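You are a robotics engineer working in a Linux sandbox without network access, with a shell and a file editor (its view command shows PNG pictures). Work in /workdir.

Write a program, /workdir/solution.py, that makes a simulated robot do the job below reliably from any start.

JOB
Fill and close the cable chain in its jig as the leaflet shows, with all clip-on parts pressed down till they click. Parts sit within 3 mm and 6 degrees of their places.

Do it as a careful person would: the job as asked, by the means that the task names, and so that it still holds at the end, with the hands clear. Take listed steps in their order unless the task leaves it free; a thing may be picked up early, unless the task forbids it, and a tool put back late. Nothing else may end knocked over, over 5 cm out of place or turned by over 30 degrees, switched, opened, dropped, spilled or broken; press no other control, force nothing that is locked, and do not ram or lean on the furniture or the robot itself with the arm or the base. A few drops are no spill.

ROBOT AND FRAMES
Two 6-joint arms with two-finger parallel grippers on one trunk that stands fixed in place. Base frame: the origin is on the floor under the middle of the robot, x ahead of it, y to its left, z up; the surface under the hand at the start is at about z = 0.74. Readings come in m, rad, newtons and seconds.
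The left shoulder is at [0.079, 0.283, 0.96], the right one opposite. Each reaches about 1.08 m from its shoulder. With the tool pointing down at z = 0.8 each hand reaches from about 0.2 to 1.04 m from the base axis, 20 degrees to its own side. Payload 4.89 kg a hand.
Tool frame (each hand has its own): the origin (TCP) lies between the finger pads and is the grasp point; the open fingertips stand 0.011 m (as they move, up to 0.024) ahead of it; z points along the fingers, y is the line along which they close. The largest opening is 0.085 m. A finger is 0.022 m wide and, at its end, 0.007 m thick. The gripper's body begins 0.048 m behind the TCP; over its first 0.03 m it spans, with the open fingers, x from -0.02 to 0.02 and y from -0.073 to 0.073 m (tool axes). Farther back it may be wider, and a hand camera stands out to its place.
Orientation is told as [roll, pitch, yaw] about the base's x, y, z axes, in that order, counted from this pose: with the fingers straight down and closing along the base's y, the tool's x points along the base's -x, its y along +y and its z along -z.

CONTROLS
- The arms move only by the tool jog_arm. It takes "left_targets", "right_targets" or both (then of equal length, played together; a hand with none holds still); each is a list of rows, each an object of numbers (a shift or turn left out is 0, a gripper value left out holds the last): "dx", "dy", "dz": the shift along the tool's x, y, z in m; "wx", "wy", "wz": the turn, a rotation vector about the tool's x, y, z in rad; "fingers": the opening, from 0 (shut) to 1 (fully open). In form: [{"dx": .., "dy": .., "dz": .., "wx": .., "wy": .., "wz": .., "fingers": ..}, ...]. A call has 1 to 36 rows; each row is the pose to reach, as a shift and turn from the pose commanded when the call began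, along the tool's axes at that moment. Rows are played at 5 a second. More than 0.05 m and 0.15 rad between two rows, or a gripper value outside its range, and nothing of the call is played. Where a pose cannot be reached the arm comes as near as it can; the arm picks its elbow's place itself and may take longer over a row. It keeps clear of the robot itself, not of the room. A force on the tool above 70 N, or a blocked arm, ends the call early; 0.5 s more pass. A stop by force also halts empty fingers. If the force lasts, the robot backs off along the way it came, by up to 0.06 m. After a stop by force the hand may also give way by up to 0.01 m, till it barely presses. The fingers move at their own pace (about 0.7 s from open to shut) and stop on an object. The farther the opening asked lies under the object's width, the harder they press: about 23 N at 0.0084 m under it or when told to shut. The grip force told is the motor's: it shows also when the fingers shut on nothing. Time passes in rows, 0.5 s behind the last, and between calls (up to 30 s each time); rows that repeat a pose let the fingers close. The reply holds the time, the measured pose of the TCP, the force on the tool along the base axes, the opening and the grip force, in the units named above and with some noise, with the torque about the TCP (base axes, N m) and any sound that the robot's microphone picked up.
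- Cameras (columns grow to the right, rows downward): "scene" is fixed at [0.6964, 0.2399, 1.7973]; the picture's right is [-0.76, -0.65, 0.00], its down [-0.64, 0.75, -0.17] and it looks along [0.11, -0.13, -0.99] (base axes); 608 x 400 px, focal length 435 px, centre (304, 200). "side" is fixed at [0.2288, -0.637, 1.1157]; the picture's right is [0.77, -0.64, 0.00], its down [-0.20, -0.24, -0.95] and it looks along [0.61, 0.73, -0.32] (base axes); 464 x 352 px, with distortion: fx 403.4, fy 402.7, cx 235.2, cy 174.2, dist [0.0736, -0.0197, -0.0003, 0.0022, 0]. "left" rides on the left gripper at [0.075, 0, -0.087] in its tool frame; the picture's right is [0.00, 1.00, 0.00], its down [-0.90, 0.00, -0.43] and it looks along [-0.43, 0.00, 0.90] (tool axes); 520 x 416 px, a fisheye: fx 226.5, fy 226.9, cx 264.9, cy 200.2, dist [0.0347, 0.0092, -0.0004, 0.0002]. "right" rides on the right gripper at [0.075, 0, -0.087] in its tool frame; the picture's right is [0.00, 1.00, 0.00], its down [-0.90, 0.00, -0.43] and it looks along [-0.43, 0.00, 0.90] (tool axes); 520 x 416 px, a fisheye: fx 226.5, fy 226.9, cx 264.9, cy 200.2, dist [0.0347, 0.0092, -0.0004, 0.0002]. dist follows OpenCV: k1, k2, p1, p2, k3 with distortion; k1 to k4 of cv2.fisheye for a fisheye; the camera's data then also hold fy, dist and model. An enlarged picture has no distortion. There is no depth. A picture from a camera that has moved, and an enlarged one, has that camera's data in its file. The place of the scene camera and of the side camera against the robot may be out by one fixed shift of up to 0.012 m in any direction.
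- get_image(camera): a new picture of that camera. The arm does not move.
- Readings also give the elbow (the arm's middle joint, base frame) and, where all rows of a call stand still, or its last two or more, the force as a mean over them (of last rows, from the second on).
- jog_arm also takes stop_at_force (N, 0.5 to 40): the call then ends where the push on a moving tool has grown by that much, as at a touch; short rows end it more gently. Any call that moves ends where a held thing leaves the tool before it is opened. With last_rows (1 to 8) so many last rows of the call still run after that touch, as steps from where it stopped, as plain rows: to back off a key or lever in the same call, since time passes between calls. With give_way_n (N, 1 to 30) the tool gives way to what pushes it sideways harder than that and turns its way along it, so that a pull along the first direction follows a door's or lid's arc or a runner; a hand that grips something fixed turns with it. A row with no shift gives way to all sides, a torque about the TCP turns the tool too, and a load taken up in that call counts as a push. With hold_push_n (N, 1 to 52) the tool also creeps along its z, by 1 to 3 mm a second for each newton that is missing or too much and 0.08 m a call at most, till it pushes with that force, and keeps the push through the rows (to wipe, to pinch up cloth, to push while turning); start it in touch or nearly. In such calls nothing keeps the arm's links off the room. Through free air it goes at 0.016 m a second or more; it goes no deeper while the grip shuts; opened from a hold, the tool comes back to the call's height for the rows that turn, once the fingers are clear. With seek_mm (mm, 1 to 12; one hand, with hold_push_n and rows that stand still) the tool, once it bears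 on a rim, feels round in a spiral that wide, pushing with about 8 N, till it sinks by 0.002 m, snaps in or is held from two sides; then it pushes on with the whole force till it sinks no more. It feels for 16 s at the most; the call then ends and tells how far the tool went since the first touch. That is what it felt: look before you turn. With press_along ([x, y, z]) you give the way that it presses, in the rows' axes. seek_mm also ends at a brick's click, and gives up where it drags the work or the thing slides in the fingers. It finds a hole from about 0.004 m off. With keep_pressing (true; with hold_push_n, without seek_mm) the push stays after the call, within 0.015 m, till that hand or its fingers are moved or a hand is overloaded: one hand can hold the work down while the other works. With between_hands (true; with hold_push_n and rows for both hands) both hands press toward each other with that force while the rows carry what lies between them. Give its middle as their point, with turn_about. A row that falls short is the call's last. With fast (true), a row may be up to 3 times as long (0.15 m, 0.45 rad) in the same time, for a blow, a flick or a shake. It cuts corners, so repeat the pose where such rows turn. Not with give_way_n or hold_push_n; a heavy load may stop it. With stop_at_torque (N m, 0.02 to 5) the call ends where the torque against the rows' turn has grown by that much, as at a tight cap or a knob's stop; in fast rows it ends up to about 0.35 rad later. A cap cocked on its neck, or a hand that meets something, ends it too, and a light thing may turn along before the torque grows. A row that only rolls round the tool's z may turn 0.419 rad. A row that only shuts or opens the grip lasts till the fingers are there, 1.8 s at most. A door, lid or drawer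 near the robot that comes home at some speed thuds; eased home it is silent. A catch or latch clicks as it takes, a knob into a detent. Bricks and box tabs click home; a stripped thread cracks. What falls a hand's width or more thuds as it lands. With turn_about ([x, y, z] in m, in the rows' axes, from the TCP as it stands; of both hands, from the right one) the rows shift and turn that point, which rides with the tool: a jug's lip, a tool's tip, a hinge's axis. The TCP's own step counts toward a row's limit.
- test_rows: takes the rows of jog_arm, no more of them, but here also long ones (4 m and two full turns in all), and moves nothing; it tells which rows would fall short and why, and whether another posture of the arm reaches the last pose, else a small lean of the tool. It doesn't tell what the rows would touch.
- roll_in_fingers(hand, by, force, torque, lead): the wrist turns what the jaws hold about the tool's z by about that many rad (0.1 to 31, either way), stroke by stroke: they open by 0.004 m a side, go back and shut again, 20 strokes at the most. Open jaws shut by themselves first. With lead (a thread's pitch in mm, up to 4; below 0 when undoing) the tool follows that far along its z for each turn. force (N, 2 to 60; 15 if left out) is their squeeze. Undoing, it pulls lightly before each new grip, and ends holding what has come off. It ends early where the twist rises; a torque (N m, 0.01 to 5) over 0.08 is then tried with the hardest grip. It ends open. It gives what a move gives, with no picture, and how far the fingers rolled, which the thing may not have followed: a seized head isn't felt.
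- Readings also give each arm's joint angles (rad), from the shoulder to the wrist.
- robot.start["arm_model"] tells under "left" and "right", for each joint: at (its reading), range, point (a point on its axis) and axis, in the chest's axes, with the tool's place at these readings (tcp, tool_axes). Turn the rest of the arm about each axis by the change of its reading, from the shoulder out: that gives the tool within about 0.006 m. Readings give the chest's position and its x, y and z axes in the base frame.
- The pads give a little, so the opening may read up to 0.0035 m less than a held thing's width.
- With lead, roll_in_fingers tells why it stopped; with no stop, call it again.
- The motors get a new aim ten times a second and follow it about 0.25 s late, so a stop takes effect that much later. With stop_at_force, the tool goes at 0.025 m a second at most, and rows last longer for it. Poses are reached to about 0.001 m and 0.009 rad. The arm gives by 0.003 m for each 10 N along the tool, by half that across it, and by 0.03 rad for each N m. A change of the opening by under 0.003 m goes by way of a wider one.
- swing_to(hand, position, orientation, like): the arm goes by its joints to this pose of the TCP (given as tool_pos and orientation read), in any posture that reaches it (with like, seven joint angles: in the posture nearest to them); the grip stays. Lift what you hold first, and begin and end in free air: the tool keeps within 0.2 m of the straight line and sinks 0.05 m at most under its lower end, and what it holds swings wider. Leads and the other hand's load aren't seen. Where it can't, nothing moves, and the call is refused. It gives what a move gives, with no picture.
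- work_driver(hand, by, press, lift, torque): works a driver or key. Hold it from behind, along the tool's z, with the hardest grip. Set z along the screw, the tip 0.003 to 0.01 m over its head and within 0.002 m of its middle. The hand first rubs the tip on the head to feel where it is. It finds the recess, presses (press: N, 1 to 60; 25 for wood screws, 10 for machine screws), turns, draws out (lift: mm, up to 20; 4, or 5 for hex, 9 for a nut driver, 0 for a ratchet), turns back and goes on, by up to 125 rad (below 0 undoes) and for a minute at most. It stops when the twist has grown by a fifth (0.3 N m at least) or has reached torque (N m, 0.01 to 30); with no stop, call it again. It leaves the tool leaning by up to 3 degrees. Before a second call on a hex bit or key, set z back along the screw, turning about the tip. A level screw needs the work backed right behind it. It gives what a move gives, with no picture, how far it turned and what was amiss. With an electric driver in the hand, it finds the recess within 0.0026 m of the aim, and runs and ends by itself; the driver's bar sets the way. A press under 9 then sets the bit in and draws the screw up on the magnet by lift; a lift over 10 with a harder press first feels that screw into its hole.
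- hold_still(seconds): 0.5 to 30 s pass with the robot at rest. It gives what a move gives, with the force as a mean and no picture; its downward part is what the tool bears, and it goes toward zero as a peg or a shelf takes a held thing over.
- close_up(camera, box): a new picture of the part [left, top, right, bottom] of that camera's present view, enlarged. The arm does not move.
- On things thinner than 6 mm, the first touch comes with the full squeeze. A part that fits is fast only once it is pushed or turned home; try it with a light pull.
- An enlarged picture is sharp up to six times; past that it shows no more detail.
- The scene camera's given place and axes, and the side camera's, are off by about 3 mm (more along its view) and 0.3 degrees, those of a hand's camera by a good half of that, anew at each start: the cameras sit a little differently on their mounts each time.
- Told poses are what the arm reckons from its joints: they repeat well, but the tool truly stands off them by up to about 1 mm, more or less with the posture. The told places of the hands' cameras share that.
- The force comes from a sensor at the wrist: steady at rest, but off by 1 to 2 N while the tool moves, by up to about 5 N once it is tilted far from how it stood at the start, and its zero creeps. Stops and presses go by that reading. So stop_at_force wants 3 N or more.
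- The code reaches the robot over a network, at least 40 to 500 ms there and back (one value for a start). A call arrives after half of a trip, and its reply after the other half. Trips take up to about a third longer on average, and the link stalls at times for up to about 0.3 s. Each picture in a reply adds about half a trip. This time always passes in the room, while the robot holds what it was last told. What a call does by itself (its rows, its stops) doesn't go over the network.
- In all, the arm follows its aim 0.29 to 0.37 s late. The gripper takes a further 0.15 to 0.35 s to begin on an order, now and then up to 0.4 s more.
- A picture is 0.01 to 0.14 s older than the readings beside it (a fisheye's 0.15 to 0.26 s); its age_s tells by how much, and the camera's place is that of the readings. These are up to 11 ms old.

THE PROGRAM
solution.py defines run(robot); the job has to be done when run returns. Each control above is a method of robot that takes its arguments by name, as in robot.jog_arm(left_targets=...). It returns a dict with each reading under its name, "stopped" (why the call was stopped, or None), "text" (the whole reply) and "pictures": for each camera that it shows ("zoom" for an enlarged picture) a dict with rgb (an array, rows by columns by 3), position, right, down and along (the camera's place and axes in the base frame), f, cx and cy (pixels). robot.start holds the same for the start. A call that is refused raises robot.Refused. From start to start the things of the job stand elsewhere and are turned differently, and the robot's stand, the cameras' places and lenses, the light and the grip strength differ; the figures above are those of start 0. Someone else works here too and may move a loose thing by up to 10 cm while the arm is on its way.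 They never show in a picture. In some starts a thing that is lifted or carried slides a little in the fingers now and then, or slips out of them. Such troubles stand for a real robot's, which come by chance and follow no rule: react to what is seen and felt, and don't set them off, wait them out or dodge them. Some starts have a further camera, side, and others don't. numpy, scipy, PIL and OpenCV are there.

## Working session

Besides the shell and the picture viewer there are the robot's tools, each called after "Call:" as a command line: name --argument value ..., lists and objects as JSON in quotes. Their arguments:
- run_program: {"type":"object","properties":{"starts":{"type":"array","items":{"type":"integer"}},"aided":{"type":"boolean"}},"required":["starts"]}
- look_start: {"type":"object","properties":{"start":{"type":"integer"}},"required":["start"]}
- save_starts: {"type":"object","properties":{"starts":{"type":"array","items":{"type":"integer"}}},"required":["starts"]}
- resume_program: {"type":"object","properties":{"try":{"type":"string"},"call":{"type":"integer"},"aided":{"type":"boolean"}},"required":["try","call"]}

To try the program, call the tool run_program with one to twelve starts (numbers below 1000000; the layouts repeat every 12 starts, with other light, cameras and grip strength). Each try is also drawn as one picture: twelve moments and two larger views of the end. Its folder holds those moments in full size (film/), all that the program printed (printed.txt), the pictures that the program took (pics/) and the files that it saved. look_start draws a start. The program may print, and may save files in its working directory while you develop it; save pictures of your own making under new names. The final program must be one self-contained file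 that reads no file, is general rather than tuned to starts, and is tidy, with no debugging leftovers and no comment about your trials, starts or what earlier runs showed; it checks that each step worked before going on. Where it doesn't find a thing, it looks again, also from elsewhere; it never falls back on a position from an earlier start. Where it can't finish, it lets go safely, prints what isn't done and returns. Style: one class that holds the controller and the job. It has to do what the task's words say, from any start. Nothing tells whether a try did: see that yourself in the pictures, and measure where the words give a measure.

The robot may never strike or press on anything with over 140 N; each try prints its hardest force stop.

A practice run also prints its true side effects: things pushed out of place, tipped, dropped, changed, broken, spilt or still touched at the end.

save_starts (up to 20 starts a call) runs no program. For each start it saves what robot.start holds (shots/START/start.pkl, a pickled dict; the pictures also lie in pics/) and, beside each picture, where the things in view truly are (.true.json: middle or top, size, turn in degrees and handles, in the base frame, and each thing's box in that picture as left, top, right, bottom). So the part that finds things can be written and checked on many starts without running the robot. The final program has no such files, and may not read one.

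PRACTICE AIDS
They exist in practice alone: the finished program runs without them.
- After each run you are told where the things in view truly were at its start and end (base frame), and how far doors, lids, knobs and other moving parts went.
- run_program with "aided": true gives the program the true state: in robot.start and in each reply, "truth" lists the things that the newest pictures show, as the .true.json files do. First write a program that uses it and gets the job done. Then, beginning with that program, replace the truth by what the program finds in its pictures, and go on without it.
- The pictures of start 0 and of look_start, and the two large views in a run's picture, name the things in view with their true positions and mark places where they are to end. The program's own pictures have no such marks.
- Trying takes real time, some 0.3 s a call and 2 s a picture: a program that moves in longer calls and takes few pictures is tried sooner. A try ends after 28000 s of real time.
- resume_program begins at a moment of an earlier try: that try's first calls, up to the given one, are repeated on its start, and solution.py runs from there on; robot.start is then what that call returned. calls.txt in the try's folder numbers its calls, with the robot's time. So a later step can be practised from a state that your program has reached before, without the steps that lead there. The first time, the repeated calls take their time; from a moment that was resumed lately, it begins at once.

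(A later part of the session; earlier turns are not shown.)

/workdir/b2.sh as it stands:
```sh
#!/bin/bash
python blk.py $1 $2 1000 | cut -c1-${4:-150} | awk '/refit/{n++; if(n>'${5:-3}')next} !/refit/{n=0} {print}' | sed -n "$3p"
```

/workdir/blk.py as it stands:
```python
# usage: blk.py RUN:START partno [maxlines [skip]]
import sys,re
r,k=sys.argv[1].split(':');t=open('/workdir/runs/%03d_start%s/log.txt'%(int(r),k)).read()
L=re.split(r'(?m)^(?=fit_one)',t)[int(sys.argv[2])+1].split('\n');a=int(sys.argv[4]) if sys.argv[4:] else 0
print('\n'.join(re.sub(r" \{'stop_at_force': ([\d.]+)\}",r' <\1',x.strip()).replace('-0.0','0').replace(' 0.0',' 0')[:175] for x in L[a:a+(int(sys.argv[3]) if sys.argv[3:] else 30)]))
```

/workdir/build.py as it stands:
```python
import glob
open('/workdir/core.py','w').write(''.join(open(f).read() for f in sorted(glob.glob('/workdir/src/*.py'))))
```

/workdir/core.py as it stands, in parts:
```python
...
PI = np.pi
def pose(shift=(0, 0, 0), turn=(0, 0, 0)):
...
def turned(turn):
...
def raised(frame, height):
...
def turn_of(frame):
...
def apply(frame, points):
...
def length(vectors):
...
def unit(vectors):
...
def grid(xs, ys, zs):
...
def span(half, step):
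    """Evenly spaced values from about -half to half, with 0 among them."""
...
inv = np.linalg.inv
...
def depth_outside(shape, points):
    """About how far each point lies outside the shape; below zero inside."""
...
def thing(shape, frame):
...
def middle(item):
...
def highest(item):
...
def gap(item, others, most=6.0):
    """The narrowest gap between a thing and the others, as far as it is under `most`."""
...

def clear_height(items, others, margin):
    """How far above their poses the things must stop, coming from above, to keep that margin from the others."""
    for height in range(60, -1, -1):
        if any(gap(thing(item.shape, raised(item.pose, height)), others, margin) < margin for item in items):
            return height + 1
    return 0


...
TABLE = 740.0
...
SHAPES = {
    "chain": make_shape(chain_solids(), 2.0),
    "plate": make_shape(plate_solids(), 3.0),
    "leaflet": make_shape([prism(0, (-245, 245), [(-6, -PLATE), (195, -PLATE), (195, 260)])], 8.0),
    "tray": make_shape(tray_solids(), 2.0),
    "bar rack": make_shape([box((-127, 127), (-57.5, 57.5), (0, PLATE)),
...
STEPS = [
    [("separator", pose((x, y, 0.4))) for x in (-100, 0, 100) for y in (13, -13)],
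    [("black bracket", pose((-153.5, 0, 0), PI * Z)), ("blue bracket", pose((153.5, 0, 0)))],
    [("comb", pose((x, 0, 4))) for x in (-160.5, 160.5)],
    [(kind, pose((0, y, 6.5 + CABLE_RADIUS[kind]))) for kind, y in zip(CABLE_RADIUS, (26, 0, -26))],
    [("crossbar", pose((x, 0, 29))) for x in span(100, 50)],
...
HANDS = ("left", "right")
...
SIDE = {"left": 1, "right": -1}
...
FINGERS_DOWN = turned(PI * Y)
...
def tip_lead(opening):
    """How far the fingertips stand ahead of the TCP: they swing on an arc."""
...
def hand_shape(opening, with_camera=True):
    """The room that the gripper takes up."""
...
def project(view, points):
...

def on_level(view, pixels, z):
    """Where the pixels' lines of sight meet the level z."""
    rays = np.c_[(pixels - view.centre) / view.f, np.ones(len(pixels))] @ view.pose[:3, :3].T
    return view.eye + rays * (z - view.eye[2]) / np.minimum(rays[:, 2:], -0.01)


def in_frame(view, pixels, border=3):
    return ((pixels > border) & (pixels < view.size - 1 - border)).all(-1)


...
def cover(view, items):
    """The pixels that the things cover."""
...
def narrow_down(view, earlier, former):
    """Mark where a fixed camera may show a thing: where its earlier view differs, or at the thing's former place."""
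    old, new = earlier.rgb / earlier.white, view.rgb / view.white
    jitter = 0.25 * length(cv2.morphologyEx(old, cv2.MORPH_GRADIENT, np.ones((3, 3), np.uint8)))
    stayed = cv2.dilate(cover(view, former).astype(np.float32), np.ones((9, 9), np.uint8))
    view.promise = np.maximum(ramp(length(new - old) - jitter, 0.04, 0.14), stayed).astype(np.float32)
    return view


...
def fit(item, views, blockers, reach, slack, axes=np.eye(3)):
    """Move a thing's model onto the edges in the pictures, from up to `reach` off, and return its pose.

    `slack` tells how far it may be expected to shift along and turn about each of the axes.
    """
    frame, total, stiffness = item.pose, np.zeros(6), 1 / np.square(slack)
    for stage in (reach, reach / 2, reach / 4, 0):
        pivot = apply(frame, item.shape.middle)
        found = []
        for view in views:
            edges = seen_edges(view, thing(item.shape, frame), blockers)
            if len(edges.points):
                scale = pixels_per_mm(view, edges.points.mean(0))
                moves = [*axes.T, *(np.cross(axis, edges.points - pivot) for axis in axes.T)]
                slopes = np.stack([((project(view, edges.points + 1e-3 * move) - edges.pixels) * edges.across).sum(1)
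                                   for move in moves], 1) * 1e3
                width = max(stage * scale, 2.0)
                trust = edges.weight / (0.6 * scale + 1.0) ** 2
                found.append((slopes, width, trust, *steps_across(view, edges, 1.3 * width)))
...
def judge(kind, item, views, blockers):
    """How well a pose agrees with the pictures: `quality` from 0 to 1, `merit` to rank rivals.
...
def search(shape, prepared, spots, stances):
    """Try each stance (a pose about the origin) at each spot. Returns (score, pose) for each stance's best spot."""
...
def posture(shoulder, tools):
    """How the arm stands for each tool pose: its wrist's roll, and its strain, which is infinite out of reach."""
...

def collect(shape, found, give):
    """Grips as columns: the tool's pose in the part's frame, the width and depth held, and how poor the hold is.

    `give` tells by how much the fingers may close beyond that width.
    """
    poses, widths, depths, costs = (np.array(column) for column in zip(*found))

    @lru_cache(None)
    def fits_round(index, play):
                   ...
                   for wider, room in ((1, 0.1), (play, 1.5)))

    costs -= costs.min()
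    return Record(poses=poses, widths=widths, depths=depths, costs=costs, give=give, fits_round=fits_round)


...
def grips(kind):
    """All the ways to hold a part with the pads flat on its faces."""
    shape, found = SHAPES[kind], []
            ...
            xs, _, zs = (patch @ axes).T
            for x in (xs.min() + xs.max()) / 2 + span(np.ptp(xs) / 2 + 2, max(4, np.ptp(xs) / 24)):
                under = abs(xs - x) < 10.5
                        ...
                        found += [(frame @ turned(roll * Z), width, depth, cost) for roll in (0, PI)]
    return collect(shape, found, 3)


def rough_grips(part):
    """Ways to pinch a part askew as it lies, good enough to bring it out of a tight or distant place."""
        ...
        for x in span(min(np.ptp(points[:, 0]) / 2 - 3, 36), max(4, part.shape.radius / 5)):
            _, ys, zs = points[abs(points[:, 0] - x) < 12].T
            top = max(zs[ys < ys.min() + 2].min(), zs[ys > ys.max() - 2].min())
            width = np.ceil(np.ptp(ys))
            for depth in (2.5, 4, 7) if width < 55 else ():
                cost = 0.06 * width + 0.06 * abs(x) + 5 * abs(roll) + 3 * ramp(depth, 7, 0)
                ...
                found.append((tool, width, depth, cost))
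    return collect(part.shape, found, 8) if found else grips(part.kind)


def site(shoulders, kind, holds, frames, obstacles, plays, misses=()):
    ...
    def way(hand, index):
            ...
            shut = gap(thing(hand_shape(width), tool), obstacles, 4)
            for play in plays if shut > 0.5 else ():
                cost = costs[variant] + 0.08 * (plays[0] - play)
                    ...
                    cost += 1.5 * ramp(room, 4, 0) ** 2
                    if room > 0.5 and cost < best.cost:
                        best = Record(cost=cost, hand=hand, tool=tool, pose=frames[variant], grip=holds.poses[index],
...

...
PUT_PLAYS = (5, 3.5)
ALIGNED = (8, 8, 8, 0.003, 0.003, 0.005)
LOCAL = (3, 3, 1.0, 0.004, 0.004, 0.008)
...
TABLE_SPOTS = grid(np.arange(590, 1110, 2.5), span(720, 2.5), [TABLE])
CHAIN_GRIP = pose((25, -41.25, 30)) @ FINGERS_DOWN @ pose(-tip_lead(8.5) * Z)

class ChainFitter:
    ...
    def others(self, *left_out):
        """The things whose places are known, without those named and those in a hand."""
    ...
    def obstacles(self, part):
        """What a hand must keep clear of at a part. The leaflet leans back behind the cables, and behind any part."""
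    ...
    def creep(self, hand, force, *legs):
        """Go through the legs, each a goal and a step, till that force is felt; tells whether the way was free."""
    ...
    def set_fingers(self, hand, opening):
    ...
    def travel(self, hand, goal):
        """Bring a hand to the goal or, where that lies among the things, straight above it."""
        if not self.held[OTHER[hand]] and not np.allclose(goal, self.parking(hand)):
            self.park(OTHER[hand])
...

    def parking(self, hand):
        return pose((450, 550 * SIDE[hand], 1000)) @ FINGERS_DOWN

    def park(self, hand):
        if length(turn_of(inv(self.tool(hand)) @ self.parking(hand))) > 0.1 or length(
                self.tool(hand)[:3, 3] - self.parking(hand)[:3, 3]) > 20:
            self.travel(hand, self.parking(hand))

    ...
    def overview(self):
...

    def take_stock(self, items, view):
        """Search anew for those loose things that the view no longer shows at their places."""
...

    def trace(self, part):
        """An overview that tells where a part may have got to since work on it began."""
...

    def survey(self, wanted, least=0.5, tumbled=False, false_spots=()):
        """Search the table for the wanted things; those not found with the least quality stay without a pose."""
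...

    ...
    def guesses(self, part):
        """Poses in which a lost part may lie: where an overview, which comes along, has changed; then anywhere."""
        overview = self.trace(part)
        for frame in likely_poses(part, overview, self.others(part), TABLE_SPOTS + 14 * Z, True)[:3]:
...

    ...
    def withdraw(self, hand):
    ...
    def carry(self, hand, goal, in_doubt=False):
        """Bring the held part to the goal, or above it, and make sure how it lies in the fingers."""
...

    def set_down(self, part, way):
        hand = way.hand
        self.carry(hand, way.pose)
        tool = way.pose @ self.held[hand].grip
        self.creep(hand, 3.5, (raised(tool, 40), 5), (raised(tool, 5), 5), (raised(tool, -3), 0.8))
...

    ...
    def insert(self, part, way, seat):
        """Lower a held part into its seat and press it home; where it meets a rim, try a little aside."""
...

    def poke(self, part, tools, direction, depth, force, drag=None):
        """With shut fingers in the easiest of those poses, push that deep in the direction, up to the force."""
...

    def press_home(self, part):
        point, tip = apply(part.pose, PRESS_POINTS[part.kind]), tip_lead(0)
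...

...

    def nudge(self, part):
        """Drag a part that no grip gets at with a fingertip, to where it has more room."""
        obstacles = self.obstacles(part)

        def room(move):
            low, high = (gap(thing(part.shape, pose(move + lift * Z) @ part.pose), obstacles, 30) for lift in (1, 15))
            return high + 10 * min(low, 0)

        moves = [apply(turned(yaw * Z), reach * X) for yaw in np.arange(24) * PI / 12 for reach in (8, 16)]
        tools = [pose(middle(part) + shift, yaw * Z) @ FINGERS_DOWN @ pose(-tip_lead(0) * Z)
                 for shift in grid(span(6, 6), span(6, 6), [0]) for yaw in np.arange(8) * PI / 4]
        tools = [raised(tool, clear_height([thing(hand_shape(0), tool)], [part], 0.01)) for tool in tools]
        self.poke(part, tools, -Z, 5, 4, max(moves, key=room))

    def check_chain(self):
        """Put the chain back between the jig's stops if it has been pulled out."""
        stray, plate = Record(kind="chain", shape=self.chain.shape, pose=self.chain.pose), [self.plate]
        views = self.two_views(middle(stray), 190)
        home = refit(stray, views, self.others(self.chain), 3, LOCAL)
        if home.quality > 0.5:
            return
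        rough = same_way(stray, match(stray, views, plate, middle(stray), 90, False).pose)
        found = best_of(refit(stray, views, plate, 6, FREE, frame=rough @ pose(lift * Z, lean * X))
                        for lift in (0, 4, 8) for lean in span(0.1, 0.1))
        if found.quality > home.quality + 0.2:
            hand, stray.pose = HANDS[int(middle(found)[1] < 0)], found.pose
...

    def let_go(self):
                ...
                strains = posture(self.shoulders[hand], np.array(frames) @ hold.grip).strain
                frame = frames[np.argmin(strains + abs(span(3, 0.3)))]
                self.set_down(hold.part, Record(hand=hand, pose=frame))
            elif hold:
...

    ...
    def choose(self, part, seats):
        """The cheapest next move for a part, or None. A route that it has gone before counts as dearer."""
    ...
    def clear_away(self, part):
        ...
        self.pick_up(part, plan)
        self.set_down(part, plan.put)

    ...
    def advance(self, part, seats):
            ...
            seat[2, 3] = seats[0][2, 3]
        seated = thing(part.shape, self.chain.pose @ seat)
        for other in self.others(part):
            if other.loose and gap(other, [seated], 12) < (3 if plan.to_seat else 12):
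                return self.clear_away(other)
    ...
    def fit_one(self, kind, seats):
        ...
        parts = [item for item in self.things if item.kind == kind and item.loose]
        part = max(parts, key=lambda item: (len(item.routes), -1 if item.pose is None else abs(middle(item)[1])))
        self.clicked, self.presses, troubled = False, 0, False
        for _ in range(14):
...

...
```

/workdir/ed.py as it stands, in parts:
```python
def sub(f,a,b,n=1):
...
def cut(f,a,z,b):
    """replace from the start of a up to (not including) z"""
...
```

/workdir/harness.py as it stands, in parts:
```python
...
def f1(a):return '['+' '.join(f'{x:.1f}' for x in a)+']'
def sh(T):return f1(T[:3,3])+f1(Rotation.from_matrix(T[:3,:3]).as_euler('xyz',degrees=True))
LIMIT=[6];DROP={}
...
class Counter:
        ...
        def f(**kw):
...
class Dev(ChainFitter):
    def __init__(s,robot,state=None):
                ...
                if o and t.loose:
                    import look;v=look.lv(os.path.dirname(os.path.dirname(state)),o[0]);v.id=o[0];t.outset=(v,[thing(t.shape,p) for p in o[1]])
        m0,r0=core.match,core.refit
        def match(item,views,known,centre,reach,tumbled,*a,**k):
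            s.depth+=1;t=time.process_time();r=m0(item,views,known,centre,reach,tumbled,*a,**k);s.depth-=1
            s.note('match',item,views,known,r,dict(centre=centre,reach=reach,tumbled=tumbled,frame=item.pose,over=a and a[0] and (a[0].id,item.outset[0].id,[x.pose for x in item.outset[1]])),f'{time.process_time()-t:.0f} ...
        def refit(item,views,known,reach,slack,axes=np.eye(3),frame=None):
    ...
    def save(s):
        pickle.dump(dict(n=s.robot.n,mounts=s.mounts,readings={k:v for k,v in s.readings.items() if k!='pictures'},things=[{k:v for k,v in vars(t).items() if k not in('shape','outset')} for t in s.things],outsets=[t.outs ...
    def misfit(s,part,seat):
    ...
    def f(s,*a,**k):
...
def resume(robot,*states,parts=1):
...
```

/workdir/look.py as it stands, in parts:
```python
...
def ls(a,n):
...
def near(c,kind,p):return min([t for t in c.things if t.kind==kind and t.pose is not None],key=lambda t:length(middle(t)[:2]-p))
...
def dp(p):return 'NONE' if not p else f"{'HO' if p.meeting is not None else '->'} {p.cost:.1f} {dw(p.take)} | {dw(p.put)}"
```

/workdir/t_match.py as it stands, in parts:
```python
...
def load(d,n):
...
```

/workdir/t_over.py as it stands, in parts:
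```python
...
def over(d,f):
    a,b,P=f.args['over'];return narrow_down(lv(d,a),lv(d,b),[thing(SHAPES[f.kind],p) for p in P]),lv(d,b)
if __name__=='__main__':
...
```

View /workdir/pics/a.png

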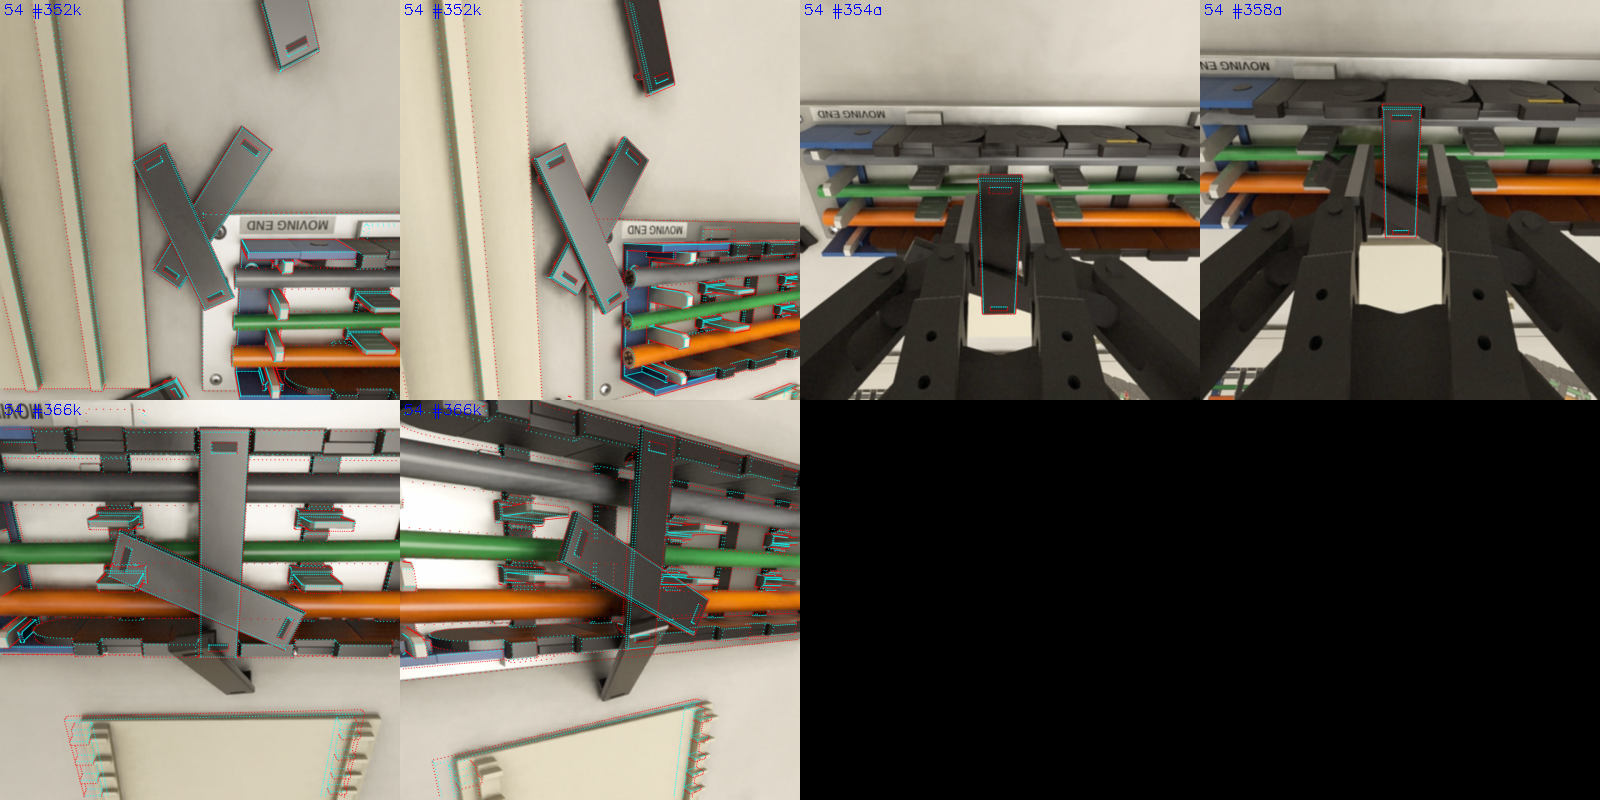

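```bash
cd /workdir && python - <<'E'
import glob,re
for d in sorted(glob.glob('runs/0*')):
    try:t=open(d+'/log.txt').read()
    except: continue
    L=t.split('\n');o=[]
    for i,l in enumerate(L):
        if 'slipped out' in l and not any('DROPPED' in x for x in L[i-3:i]):
            ph=[(j,x.split()[0]) for j,x in enumerate(L[:i]) if re.match(r'\s*(take|insert|set_down|hand_over) ',x)][-1]
            k=re.search(r'the (.*) slipped',l)[1]
            pos=re.search(r'\[(\S+) (\S+) (\S+)\]',L[i-1]) if re.match(r'\s*c\d',L[i-1]) else None
            nx=[x for x in (re.search(r'match#\d+ '+k+r' q(\S+) m\S+ \[(\S+) (\S+) (\S+)\]',y) for y in L[i:i+80]) if x and float(x[1])>.62]
            o.append(f"{k[:4]} {ph[1][:4]}+{i-ph[0]} "+(f"{float(nx[0][2]):.0f},{float(nx[0][3]):.0f}" if nx else ''))
    if t.count('take ')>8:print(d[5:].replace('_start',':'),t.count('   take '),*o,sep='|',end='\n' if o else ' ')
E
python look.py 28:52 $(grep -B1 -m1 "nudge sep" runs/028_start52/log.txt | grep -o 'match#[0-9]*' | cut -d'#' -f2)a 28:55 $(grep -B1 -m1 "nudge sep" runs/028_start55/log.txt | grep -o 'match#[0-9]*' | cut -d'#' -f2)a; for s in 52 55; do ./b2.sh 28:$s 1 '1,200' 130 0 | grep -E "match#[0-9]+ sep|fingertip|DROP" | cut -d' ' -f3-10 | head -12; done
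```

```text
011:0|24|cros take+5 
013:2|20 013:3|20|sepa inse+2 792,120|comb inse+2 1130,468
013:5|22 013:6|34 013:8|20 013:9|22|sepa inse+1 883,-1|sepa take+3 822,252
014:1|27|mark inse+2 980,195
014:10|19 014:11|20 014:3|22|sepa take+3 756,194|comb set_+2 885,176|cros inse+2 1060,-412
014:4|19 014:6|20 014:7|23|sepa take+4 737,258|blac inse+2 666,18|mark inse+2 798,-18
015:12|17|sepa set_+2 843,89|sepa set_+2 796,-54
019:12|33|sepa inse+2 801,440|sepa inse+2 752,337|cros hand+2 756,-20
019:13|29 019:14|37|sepa inse+2 767,294|sepa inse+2 781,377|blue inse+2 799,-79
019:17|28 019:20|31|sepa inse+3 865,-248
019:21|24 021:28|21|blue inse+2 681,-306
021:30|25|blue inse+2 756,-145|cros hand+2 818,9
021:31|22|sepa inse+2 791,68
021:34|21|sepa take+4 733,432|sepa inse+2 763,207
021:38|25 021:41|29 022:42|35 022:43|34 022:44|26 022:45|35|comb set_+2 804,137
023:46|29|sepa inse+2 684,378|blac inse+2 782,540|blac inse+2 784,513
023:47|35 023:48|17 023:49|28 023:50|25|cros inse+2 962,-23
023:51|28 028:52|26 028:53|34 028:54|38 028:55|24 028:56|24 028:57|26 q0.72 m77 [675.1 155.7 748.6][0.5 0.2 92.6] 1s
q0.74 m81 [672.9 219.9 748.6][0.0 0 92.2] 1s
q0.74 m68 [713.1 221.0 749.3][0.0 0 91.4] 16s
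row 26
q0.67 m115 [851.9 -13.6 757.1][94.5 0 -18.4] 20s
no fingertip gets at the separator.
q0.86 m154 [851.9 -13.6 755.4][90.9 -9.5 -19.3] 2s
no fingertip gets at the separator.
q0.85 m153 [851.9 -13.6 755.3][90.0 -12.3 -19.1] 2s
no fingertip gets at the separator.
q0.84 m156 [852.1 -13.7 755.2][89.6 -12.8 -19.1] 2s
no fingertip gets at the separator.
q0.81 m89 [809.4 225.4 750.5][0 0 66.6] 0s
q0.84 m93 [835.1 283.8 751.5][0.0 0 66.5] 0s
q0.78 m72 [798.7 299.8 751.5][0 0 -113.7] 17s
row 13
q0.75 m142 [902.7 -74.1 752.5][94.5 0 -98.2] 21s
q0.73 m134 [902.6 -73.7 752.5][-94.5 0 81.8] 17s
q0.77 m143 [902.2 -73.7 752.5][94.5 0 -98.1] 14s
q0.90 m151 [902.0 -73.7 752.3][94.5 0 -98.1] 1s
q0.91 m154 [901.8 -73.6 752.3][94.5 0 -98.2] 1s
q0.94 m159 [901.6 -73.7 752.4][94.5 0 -98.3] 1s
q0.83 m157 [901.4 -73.4 752.4][94.5 0 -98.3] 1s
q0.83 m147 [901.2 -73.3 752.4][94.5 0 -98.4] 2s
```

View /workdir/pics/a.png

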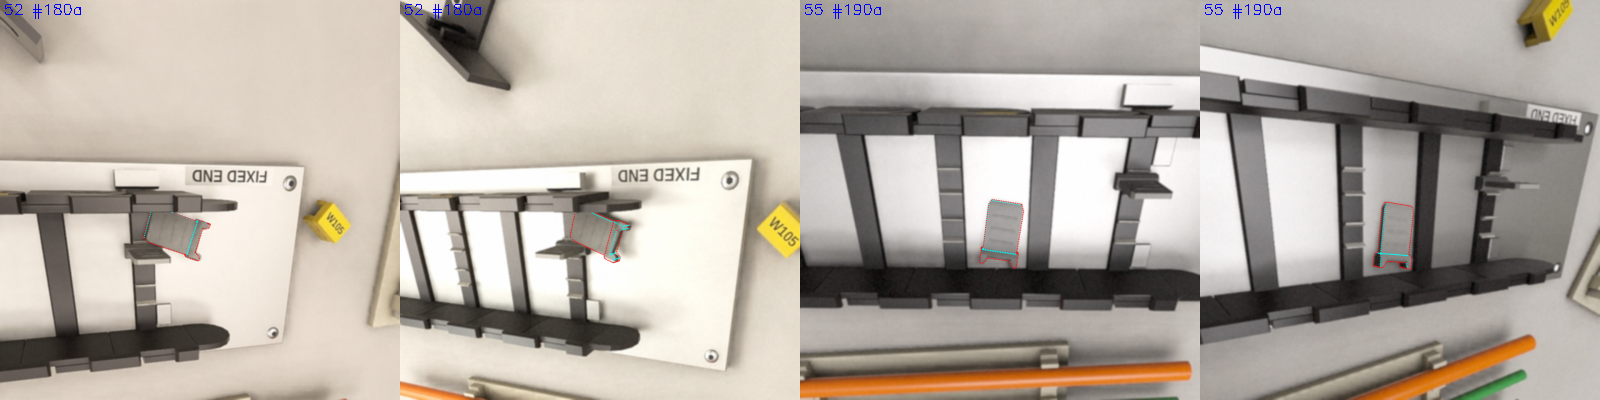

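```bash
cd /workdir && ./b2.sh 28:55 1 '8,24' 150 0; grep -m3 -E "advance" runs/028_start52/log.txt; grep -m5 -E "advance" runs/028_start52/log.txt | tail -2; grep -n -m1 -A0 nudge runs/028_start55/log.txt; sed -n '132,146p' runs/028_start55/calls.txt | cut -c1-200
```

```text
shut w3.2 F[0.2 -0.7 -0.8]
insert separator left cost 0.3+0.2 w3.2/8.2 tilt 15 tip[0.1 0 28.4]  c104
DROPPED at row 13
Trying again: the separator slipped out of the fingers.
check_chain c105
advance separator  c113
likely#189 separator q0.00 m0 [899.9 -73.9 758.4][94.5 0 -94.7] [882.5 -72.5] [790.0 287.5] [652.5 -670.0] [797.5 -675.0] ERR [-3.5 -0.5 6.0] yaw 82.0
match#190 separator q0.75 m142 [902.7 -74.1 752.5][94.5 0 -98.2] 21s P0.88 ERR [-0.6 0.4 0.1] yaw 82.0 tilt 95
nudge separator c123
shut w0.0 F[0.3 -0.5 0.2]
c128 right [879.1 -77.7 777.0][-0.3 0.3 0.1] F[-0.3 -0.3 2.2] w0.0 <4 FORCE
advance separator  c131
match#192 separator q0.73 m134 [902.6 -73.7 752.5][-94.5 0 81.8] 17s P0.88 ERR [-0.7 0.8 0.1] yaw 82.0 tilt 95
nudge separator c140
shut w0.0 F[-0.1 -0.5 0.3]
c145 right [879.1 -77.5 776.9][0.0 -0.1 -0.2] F[0.2 -0.1 1.7] w0.0 <4 FORCE
advance separator  c148
  advance separator  c45
  advance separator  c69
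  advance separator  c95
  advance separator  c115
  advance separator  c134
214:   nudge separator c123
132 310.7 s jog_arm
133 311.8 s jog_arm
134 311.9 s get_image
135 317.5 s jog_arm
136 318.5 s jog_arm
137 318.7 s close_up
138 321.6 s jog_arm
139 322.5 s jog_arm
140 322.7 s close_up
141 353.6 s jog_arm
142 354.6 s jog_arm
143 355.8 s jog_arm
144 359.4 s jog_arm
145 362.0 s jog_arm
146 364.8 s jog_arm
```

```bash
cd /workdir && python - <<'E'
from ed import *
cut('f','''    def take_stock(self, items, view):''','''    def survey(self''','''    def take_stock(self, part):
        """Take an overview, search anew for waiting parts that have left their places, and return it.

        Each part keeps the last overview that showed it waiting, which tells where it may have got to since.
        """
        view, gone = self.overview(), []
        for item in self.others():
            if item.loose and not item.routes and in_frame(view, project(view, middle(item)), 25):
                if judge(item.kind, item, [view], self.others(item)).quality > 0.35:
                    item.outset = view, thing(item.shape, item.pose)
                elif item is not part:
                    item.pose, item.checked = None, False
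                    gone.append(item)
        if gone:
            self.survey(gone)
        return narrow_down(view, *part.outset) if part.outset else view

''')
sub('f','self.trace(part)','self.take_stock(part)',2)
sub('c','cv2.dilate(cover(view, former).astype','cv2.dilate(cover(view, [former]).astype')
cut('c','def on_level(','def in_frame(','')
sub('f','''        part = max(parts, key=lambda item: (len(item.routes), -1 if item.pose is None else abs(middle(item)[1])))
''','''        part = max(parts, key=lambda item: (len(item.routes), item.pose is None and bool(item.outset),
                                            -1 if item.pose is None else abs(middle(item)[1])))
''')
sub('f','''        seated = thing(part.shape, self.chain.pose @ seat)
        for other in self.others(part):
            if other.loose and gap(other, [seated], 12) < (3 if plan.to_seat else 12):''','''        seated, lifted = thing(part.shape, self.chain.pose @ seat), thing(part.shape, raised(part.pose, 4))
        for other in self.others(part):
            if other.loose and (gap(other, [seated], 12) < (3 if plan.to_seat else 12) or gap(other, [lifted]) < -1.5):''')
sub('f','''    def set_down(self, part, way):
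        hand = way.hand
        self.carry(hand, way.pose)
        tool = way.pose @ self.held[hand].grip''','''    def set_down(self, hand, goal):
        self.carry(hand, goal)
        tool = goal @ self.held[hand].grip''')
sub('f','''                frame = frames[np.argmin(strains + abs(span(3, 0.3)))]
                self.set_down(hold.part, Record(hand=hand, pose=frame))''','''                self.set_down(hand, frames[np.argmin(strains + abs(span(3, 0.3)))])''')
sub('f','self.set_down(part, plan.put)','self.set_down(plan.put.hand, plan.put.pose)',2)
sub('f','''    def parking(self, hand):
        return pose((450, 550 * SIDE[hand], 1000)) @ FINGERS_DOWN

    def park(self, hand):
        if length(turn_of(inv(self.tool(hand)) @ self.parking(hand))) > 0.1 or length(
                self.tool(hand)[:3, 3] - self.parking(hand)[:3, 3]) > 20:
            self.travel(hand, self.parking(hand))''','''    def park(self, hand):
        way = inv(self.tool(hand)) @ PARKING[hand]
        if length(turn_of(way)) > 0.1 or length(way[:3, 3]) > 20:
            self.travel(hand, PARKING[hand])''')
sub('f','np.allclose(goal, self.parking(hand))','np.allclose(goal, PARKING[hand])')
sub('f','''CHAIN_GRIP = pose''','''PARKING = {hand: pose((450, 550 * SIDE[hand], 1000)) @ FINGERS_DOWN for hand in HANDS}
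CHAIN_GRIP = pose''')
sub('harness.py','[x.pose for x in item.outset[1]]','[item.outset[1].pose]',2)
sub('harness.py','over=a and a[0] and (','over=a and a[0] and item.outset and (')
sub('harness.py','[x.pose for x in t.outset[1]]','[t.outset[1].pose]')
sub('harness.py','t.outset=(v,[thing(t.shape,p) for p in o[1]])','t.outset=(v,thing(t.shape,o[1][0]))')
sub('t_over.py','[thing(SHAPES[f.kind],p) for p in P]','thing(SHAPES[f.kind],P[0])')
E
python build.py; python lint.py core.py; cat > t_bay.py <<'E'
from look import *
for a,n,p in (('28:55',131,(885,-72)),('28:52',134,(846,-28))):
    c=ls(a,n);p=near(c,'separator',p);print(sh(inv(c.chain.pose)@p.pose),p.loose)
    O=c.obstacles(p)
    for nm,g in (('fine',grips('separator')),('rough',rough_grips(p))):
        R=[]
        for i in range(len(g.poses)):
            T=p.pose@g.poses[i]
            if T[2,2]<-.6:
                h=thing(hand_shape(g.widths[i]+3.5),T);r=min(gap(h,O,4),gap(thing(hand_shape(g.widths[i]),T),O,4))
                if r>-1.5:R.append((r,i))
        R.sort(reverse=True);print(nm,len(R))
        for r,i in R[:12:2]:print(f"  room {r:.1f} fits {g.fits_round(i,3.5)},{g.fits_round(i,12)} w{g.widths[i]} d{g.depths[i]} c{g.costs[i]:.1f}",sh(inv(c.chain.pose)@p.pose@g.poses[i]@pose(tip_lead(g.widths[i])*Z)@FINGERS_DOWN))
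E
python t_bay.py
```

```text
once: ['__init__']
undefined: {'trouble'}
fields unread: set()
[-25.7 32.6 4.6][94.5 -0.0 -8.1] True
fine 4
  room -0.8 fits False,False w20.0 d2.5 c3.9 [-27.4 20.7 4.1][-0.0 -4.5 81.9]
  room -1.4 fits False,False w20.0 d2.5 c3.0 [-26.8 24.6 4.4][-0.0 -4.5 81.9]
rough 13
  room -0.8 fits True,True w24.0 d2.5 c1.9 [-28.7 15.4 4.5][-0.0 0.0 75.1]
  room -1.0 fits True,True w25.0 d2.5 c2.5 [-27.3 23.7 5.9][-0.0 0.0 90.1]
  room -1.0 fits True,True w25.0 d4.0 c1.9 [-27.3 23.7 4.4][-0.0 0.0 90.1]
  room -1.0 fits True,True w24.0 d4.0 c1.3 [-28.7 15.4 3.0][-0.0 0.0 75.1]
  room -1.3 fits True,True w23.0 d2.5 c2.6 [-28.6 3.6 8.2][0.0 -29.8 -89.9]
  room -1.4 fits True,True w25.0 d4.0 c1.6 [-26.9 19.5 3.7][0.0 -0.0 -89.9]
[-136.3 -17.4 6.9][90.9 -9.5 70.6] True
fine 0
rough 0
```

```bash
cd /workdir && python - <<'E'
from ed import *
sub('d','span(np.ptp(xs) / 2 + 2, max(4, np.ptp(xs) / 24))','span(max(np.ptp(xs) / 2 + 2, 8), max(4, np.ptp(xs) / 24))')
E
python build.py; cat >> t_bay.py <<'E'
    pl=c.choose(p,[T for k,T in STEPS[0]][2:]);print(pl and pl.route,dp(pl))
    for yaw in (0,PI/4,PI/2,3*PI/4):
        o=[]
        for s in grid(span(12,6),span(12,6),[0]):
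            T=pose(middle(p)+s,yaw*Z)@FINGERS_DOWN@pose(-tip_lead(0)*Z);T=raised(T,clear_height([thing(hand_shape(0),T)],[p],.01));o.append((round(gap(thing(hand_shape(0),T),O,4),1),*s[:2]))
        print(f1(max(o)),end='')
    print()
E
python t_bay.py
```

```text
[-25.7 32.6 4.6][94.5 -0.0 -8.1] True
fine 6
  room -0.8 fits False,False w20.0 d2.5 c3.9 [-27.4 20.7 4.1][-0.0 -4.5 81.9]
  room -0.8 fits True,True w22.0 d2.5 c3.9 [-27.4 20.7 4.1][-0.0 -4.5 81.9]
  room -1.4 fits False,False w20.0 d2.5 c3.0 [-26.8 24.6 4.4][-0.0 -4.5 81.9]
rough 13
  room -0.8 fits True,True w24.0 d2.5 c1.9 [-28.7 15.4 4.5][-0.0 0.0 75.1]
  room -1.0 fits True,True w25.0 d2.5 c2.5 [-27.3 23.7 5.9][-0.0 0.0 90.1]
  room -1.0 fits True,True w25.0 d4.0 c1.9 [-27.3 23.7 4.4][-0.0 0.0 90.1]
  room -1.0 fits True,True w24.0 d4.0 c1.3 [-28.7 15.4 3.0][-0.0 0.0 75.1]
  room -1.3 fits True,True w23.0 d2.5 c2.6 [-28.6 3.6 8.2][0.0 -29.8 -89.9]
  room -1.4 fits True,True w25.0 d4.0 c1.6 [-26.9 19.5 3.7][0.0 -0.0 -89.9]
None NONE
[4.0 0.0 6.0][2.2 -12.0 0.0][4.0 -12.0 -6.0][2.2 -6.0 12.0]
[-136.3 -17.4 6.9][90.9 -9.5 70.6] True
fine 0
rough 0
None NONE
[4.0 12.0 12.0][4.0 12.0 12.0][4.0 12.0 12.0][2.5 12.0 12.0]
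```

```bash
cd /workdir && python - <<'E'
from ed import *
sub('d','''    found = []
    for yaw, pitch, roll in product(np.arange(24) * PI / 12, span(0.8, 0.26), span(0.25, 0.25)):
        frame = inv(part.pose) @ pose(middle(part), yaw * Z) @ FINGERS_DOWN @ turned((roll, pitch, 0))''','''    found, flattest = [], part.pose[:3, abs(part.pose[2, :3]).argmin()]
    yaws = np.arctan2(flattest[1], flattest[0]) + np.arange(24) * PI / 12
    for yaw, pitch, roll in product(yaws, span(0.8, 0.26), span(0.25, 0.25)):
        frame = inv(part.pose) @ pose(middle(part), yaw * Z) @ FINGERS_DOWN @ turned((roll, pitch, 0))''')
sub('d','width = np.ceil(np.ptp(ys))','width = np.ptp(ys).round()')
sub('a','''def clear_height(items, others, margin):
    """How far above their poses the things must stop, coming from above, to keep that margin from the others."""
    for height in range(60, -1, -1):
        if any(gap(thing(item.shape, raised(item.pose, height)), others, margin) < margin for item in items):
            return height + 1
    return 0''','''def stand_off(items, others, margin, back=Z):
    """How far short of their poses the things must stop, coming from that side, to keep a margin from the others."""
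    for short in range(60, -1, -1):
        if any(gap(thing(item.shape, pose(short * back) @ item.pose), others, margin) < margin for item in items):
            return short + 1
    return 0''')
cut('f','    def poke(self','    def press_home','''    def fingertip(self, part, tools, direction):
        """The easiest hand and pose, among those poses, for shut fingers that push a part in the direction, or None."""
        obstacles, best = self.obstacles(part), Record(cost=np.inf)
        for hand, tool in product(HANDS, tools):
            cost = posture(self.shoulders[hand], tool).strain + length(tool[:3, 3] - self.tool(hand)[:3, 3]) / 600
            if cost < best.cost:
                room = min(gap(thing(hand_shape(0), pose(-RUN_UP * direction) @ tool), [part, *obstacles], 4),
                           gap(thing(hand_shape(0), tool), obstacles, 4))
                cost += 0.3 * (4 - room)
                if room > 1 and cost < best.cost:
                    best = Record(cost=cost, hand=hand, tool=tool)
        return best if best.cost < np.inf else None

    def poke(self, part, tools, direction, depth, force):
        """With shut fingers, from one of those poses, push that deep in the direction, up to the force."""
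        way = self.fingertip(part, tools, direction)
        if not way:
            raise RuntimeError(f"no fingertip gets at the {part.kind}")
        hand, before = way.hand, pose(-RUN_UP * direction) @ way.tool
        self.travel(hand, before)
        self.set_fingers(hand, 0)
        if self.creep(hand, 5, (before, 5)):
            self.creep(hand, force, (pose(depth * direction) @ way.tool, 1))
            self.creep(hand, 25, (pose(-3 * direction) @ self.tool(hand), 2))
        self.withdraw(hand)

''')
cut('f','    def nudge(self','    def check_chain','''    def nudge(self, part):
        """Push a part that no grip gets at with a fingertip, to where it has more room."""
        obstacles, tip = self.obstacles(part), hand_shape(0)
        top = np.append(middle(part)[:2], highest(part))

        def room(move):
            low, high = (gap(thing(part.shape, pose(move + lift * Z) @ part.pose), obstacles, 30) for lift in (1, 15))
            return high + 10 * min(low, 0)

        def touches(ahead):
            for aside, depth, yaw in product(span(0.8, 0.4) * part.shape.radius, (2.5, 6), np.arange(8) * PI / 4):
                beyond = top + (48 - part.shape.radius) * ahead + aside * np.cross(Z, ahead) - depth * Z
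                tool = pose(beyond, yaw * Z) @ FINGERS_DOWN @ pose(-tip_lead(0) * Z)
                short = stand_off([thing(tip, tool)], [part], -1, -ahead) if beyond[2] > TABLE + 1 else 0
                if short:
                    yield pose(-short * ahead) @ tool

        moves = [apply(turned(yaw * Z), reach * X) for yaw in np.arange(16) * PI / 8 for reach in (8, 16)]
        for move in sorted(moves, key=room, reverse=True)[:8]:
            tools = list(touches(unit(move)))
            if self.fingertip(part, tools, unit(move)):
                return self.poke(part, tools, unit(move), length(move), 4)
        raise RuntimeError(f"neither a grip nor a fingertip gets at the {part.kind}")

''')
sub('f','clear_height(','stand_off(',2)
sub('f','''ALIGNED = (''','''RUN_UP = 5.0
ALIGNED = (''')
E
python build.py; cat > t_bay.py <<'E'
from look import *
for a,n,k,p in (('28:55',131,'separator',(885,-72)),('28:55',148,'separator',(885,-72)),('28:52',134,'separator',(846,-28)),('23:47',1201,'crossbar',(795,-110)),('23:51',902,'marker',(859,-30))):
    c=ls(a,n);p=near(c,k,p);print(a,sh(inv(c.chain.pose)@p.pose),p.loose)
    pl=c.choose(p,[T for kk,T in sum(STEPS,[]) if kk==k][-3:]);print(pl and pl.route,dp(pl))
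    def poke(part,tools,d,depth,f):
        w=c.fingertip(part,tools,d);print('  poke',w.hand,sh(inv(c.chain.pose)@w.tool@pose(tip_lead(0)*Z)@FINGERS_DOWN),f1(d@c.chain.pose[:3,:3]),depth)
    c.poke=poke;t=time.time()
    try:c.nudge(p)
    except RuntimeError as e:print(e)
    print(round(time.time()-t),'s')
E
python t_bay.py
```

```text
28:55 [-25.7 32.6 4.6][94.5 -0.0 -8.1] True
fetch -> 18.8 r c1.8+1.9 w22 t0 tip[0.0 2.4 17.3] | r c0.0+1.9 w22 t0 tip[0.0 2.4 17.3]
neither a grip nor a fingertip gets at the separator
3 s
28:55 [-26.1 32.5 4.6][-94.5 0.0 172.0] True
fetch -> 18.6 r c1.6+1.9 w22 t0 tip[-0.0 -2.4 17.3] | r c0.0+1.9 w22 t0 tip[-0.0 -2.4 17.3]
neither a grip nor a fingertip gets at the separator
2 s
28:52 [-136.3 -17.4 6.9][90.9 -9.5 70.6] True
None NONE
  poke right [-143.8 -6.3 6.7][0.0 0.0 179.9] [1.0 -0.0 0.0] 8.0
4 s
23:47 [70.6 -69.7 3.8][-180.0 -0.0 -90.0] True
pass to seat HO 10.1 r c0.1+2.3 w3 t0 tip[-4.0 35.1 4.6] | l c1.1+0.4 w20 t30 tip[0.0 -10.3 7.2]
  poke right [114.8 -78.6 1.3][-0.0 0.0 90.0] [-0.7 -0.7 0.0] 16.0
4 s
23:51 [-61.1 -11.0 21.5][87.1 29.6 -93.2] True
None NONE
neither a grip nor a fingertip gets at the marker
7 s
```

```bash
cd /workdir && python - <<'E'
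from ed import *
sub('d','''            _, ys, zs = points[abs(points[:, 0] - x) < 12].T
            top = max(zs[ys < ys.min() + 2].min(), zs[ys > ys.max() - 2].min())
            width = np.ptp(ys).round()
            for depth in (2.5, 4, 7) if width < 55 else ():''','''            xs, ys, zs = points[abs(points[:, 0] - x) < 12].T
            top = max(zs[(abs(ys - y) < 2) & (abs(xs - x) < 9)].min(initial=np.inf) for y in (ys.min(), ys.max()))
            width = np.ptp(ys).round()
            for depth in (2.5, 4, 7) if width < 55 and top < np.inf else ():''')
cut('f','        def room(move):','        def touches','''        def room(move):
            points = apply(pose(move + 15 * Z) @ part.pose, part.shape.corners)
            clear = np.min([depth_outside(other.shape, apply(inv(other.pose), points)) for other in obstacles], axis=0)
            return np.minimum(clear, 30).mean() + 10 * gap(thing(part.shape, pose(move + Z) @ part.pose), obstacles, 0)

''')
sub('f','''for reach in (8, 16)]
        for move in sorted(moves, key=room, reverse=True)[:8]:''','''for reach in (8, 16, 24)]
        for move in sorted(moves, key=room, reverse=True)[:12]:''')
E
python build.py; python t_bay.py
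```

```text
28:55 [-25.7 32.6 4.6][94.5 -0.0 -8.1] True
None NONE
  poke right [-45.3 17.3 6.0][-0.0 0.0 90.1] [0.9 0.4 -0.0] 8.000000000000002
4 s
28:55 [-26.1 32.5 4.6][-94.5 0.0 172.0] True
None NONE
  poke right [-45.6 17.2 6.1][-0.0 0.0 90.1] [0.9 0.4 -0.0] 8.000000000000002
4 s
28:52 [-136.3 -17.4 6.9][90.9 -9.5 70.6] True
None NONE
neither a grip nor a fingertip gets at the separator
7 s
23:47 [70.6 -69.7 3.8][-180.0 -0.0 -90.0] True
pass to seat HO 10.1 r c0.1+2.3 w3 t0 tip[-4.0 35.1 4.6] | l c1.1+0.4 w20 t30 tip[0.0 -10.3 7.2]
  poke right [26.4 -78.7 1.3][-0.0 0.0 90.0] [0.7 -0.7 0.0] 23.999999999999996
4 s
23:51 [-61.1 -11.0 21.5][87.1 29.6 -93.2] True
None NONE
  poke right [-75.7 -15.5 32.0][0.0 0.0 -180.0] [-0.4 0.9 -0.0] 23.999999999999996
2 s
```

```bash
cd /workdir && cat > t_b2.py <<'E'
from look import *
c=ls('28:55',131);p=near(c,'separator',(885,-72));O=c.obstacles(p);g=rough_grips(p);R=[]
for i in range(len(g.poses)):
    T=p.pose@g.poses[i]
    if g.widths[i]<26:
        h=thing(hand_shape(g.widths[i]+3.5),T);r=min(gap(h,O,4),gap(thing(hand_shape(g.widths[i]),T),O,4))
        if r>-1.5:R.append((r,i))
R.sort(reverse=True)
for r,i in R[:12:2]:print(f"  room {r:.1f} fits {g.fits_round(i,3.5)},{g.fits_round(i,12)} w{g.widths[i]} d{g.depths[i]} c{g.costs[i]:.1f}",sh(inv(c.chain.pose)@p.pose@g.poses[i]@pose(tip_lead(g.widths[i])*Z)@FINGERS_DOWN),f1(apply(g.poses[i],tip_lead(g.widths[i])*Z)))
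c=ls('28:52',134);p=near(c,'separator',(846,-28));O=c.obstacles(p);print([f1(apply(inv(c.chain.pose),middle(t))) for t in c.things if t.kind=='separator' and not t.loose],highest(p))
top=np.append(middle(p)[:2],highest(p));tip=hand_shape(0)
for a in range(16):
    ahead=apply(turned(a*PI/8*Z),X);o=[]
    for aside, depth, yaw in product(span(1.2, 0.4) * p.shape.radius, (2.5, 6), np.arange(4) * PI / 4):
        beyond = top + (48 - p.shape.radius) * ahead + aside * np.cross(Z, ahead) - depth * Z
        tool = pose(beyond, yaw * Z) @ FINGERS_DOWN @ pose(-tip_lead(0) * Z)
        s = stand_off([thing(tip, tool)], [p], -1, -ahead)
        if s:T=pose(-s*ahead)@tool;o.append((min(gap(thing(tip,T),O,4),gap(thing(tip,pose(-5*ahead)@T),O+[p],4)),aside,depth))
    print(f1(ahead@c.chain.pose[:3,:2]),f1(max(o)),end=' | ')
E
python t_b2.py
```

```text
  room 0.4 fits True,True w22.0 d2.5 c2.2 [-27.6 19.5 5.7][-0.0 0.0 81.9] [0.0 2.2 13.1]
  room 0.1 fits True,True w22.0 d4.0 c1.5 [-27.6 19.4 4.2][-0.0 0.0 81.9] [0.0 0.7 13.2]
  room -1.1 fits True,True w22.0 d2.5 c1.9 [-28.2 15.3 2.9][-0.0 0.0 81.9] [0.0 -0.2 17.5]
  room -1.4 fits True,True w20.0 d2.5 c2.1 [-28.8 11.1 2.6][-0.0 0.0 81.9] [0.0 -0.2 21.7]
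['[-100.0 -13.0 17.9]'] 761.1945335897072
[0.0 1.0] [-0.1 25.3 2.5] | [-0.4 0.9] [-2.6 0.0 2.5] | [-0.7 0.7] [-2.5 0.0 2.5] | [-0.9 0.4] [-1.7 -16.8 2.5] | [-1.0 0.0] [1.0 -25.3 2.5] | [-0.9 -0.4] [2.2 -25.3 6.0] | [-0.7 -0.7] [3.3 -25.3 2.5] | [-0.4 -0.9] [3.7 -25.3 2.5] | [-0.0 -1.0] [4.0 -16.8 6.0] | [0.4 -0.9] [3.9 -8.4 2.5] | [0.7 -0.7] [4.0 8.4 2.5] | [0.9 -0.4] [4.0 8.4 6.0] | [1.0 -0.0] [4.0 16.8 6.0] | [0.9 0.4] [4.0 25.3 6.0] | [0.7 0.7] [1.9 25.3 2.5] | [0.4 0.9] [0.2 25.3 2.5] | 
```

```bash
cd /workdir && python - <<'E'
from ed import *
sub('d','def collect(shape, found, give):','def collect(shape, found, give, margin):')
sub('d','''    `give` tells by how much the fingers may close beyond that width.''','''    `give` tells by how much the fingers may close beyond that width, `margin` how near they may come to other things.''')
sub('d','give=give, fits_round=fits_round)','give=give, margin=margin,\n                  fits_round=fits_round)')
sub('d','collect(shape, found, 3)','collect(shape, found, 3, 0.5)')
sub('d','collect(part.shape, found, 8)','collect(part.shape, found, 8, -0.2)')
sub('d','if shut > 0.5 else','if shut > holds.margin else')
sub('d','if room > 0.5 and cost','if room > holds.margin and cost')
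sub('f','span(0.8, 0.4) * part.shape.radius','span(1.2, 0.4) * part.shape.radius')
sub('f','if room > 1 and cost < best.cost','if room > 0.8 and cost < best.cost')
cut('f','        moves = [apply(turned(yaw','            tools = list(touches','''        headings = [apply(turned(yaw * Z), X) for yaw in (np.arange(16) + np.random.default_rng().random()) * PI / 8]
        moves = [max((reach * ahead for reach in (8, 16, 24)), key=room) for ahead in headings]
        for move in sorted(moves, key=room, reverse=True):
''')
E
python build.py; python t_bay.py; cat > solution.py <<'E'
import sys; sys.path.insert(0,'/workdir')
import harness
harness.LIMIT[0]=9
def run(robot):harness.resume(robot,'28:55:131','28:52:134',parts=2)
E
python -c "
import pickle
for s,c in ((55,131),(52,134)):print(pickle.load(open(f'runs/028_start{s}/s/{c}.pkl','rb'))['readings']['t'])"
```

```text
28:55 [-25.7 32.6 4.6][94.5 -0.0 -8.1] True
fetch -> 18.8 r c2.2+1.5 w22 t0 tip[0.0 0.7 13.2] | r c0.0+1.5 w22 t0 tip[0.0 0.7 13.2]
  poke right [-44.6 19.7 6.0][-0.0 0.0 90.1] [1.0 -0.3 0.0] 7.999999999999999
3 s
28:55 [-26.1 32.5 4.6][-94.5 0.0 172.0] True
fetch -> 18.7 r c2.2+1.5 w22 t0 tip[-0.0 -0.7 13.2] | r c0.0+1.5 w22 t0 tip[-0.0 -0.7 13.2]
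  poke right [-45.5 18.0 6.1][-0.0 0.0 90.1] [0.9 0.3 -0.0] 8.0
4 s
28:52 [-136.3 -17.4 6.9][90.9 -9.5 70.6] True
None NONE
  poke right [-123.2 1.9 10.2][-0.0 0.0 89.9] [-1.0 -0.1 -0.0] 8.0
5 s
23:47 [70.6 -69.7 3.8][-180.0 -0.0 -90.0] True
pass to seat HO 10.1 r c0.1+2.3 w3 t0 tip[-4.0 35.1 4.6] | l c1.1+0.4 w20 t30 tip[0.0 -10.3 7.2]
  poke right [26.8 -65.0 1.3][-0.0 0.0 90.0] [0.4 -0.9 0.0] 24.0
2 s
23:51 [-61.1 -11.0 21.5][87.1 29.6 -93.2] True
None NONE
  poke right [-75.1 -18.7 32.0][-0.0 0.0 90.0] [-0.3 1.0 -0.0] 23.999999999999996
2 s
305.3
335.8
```

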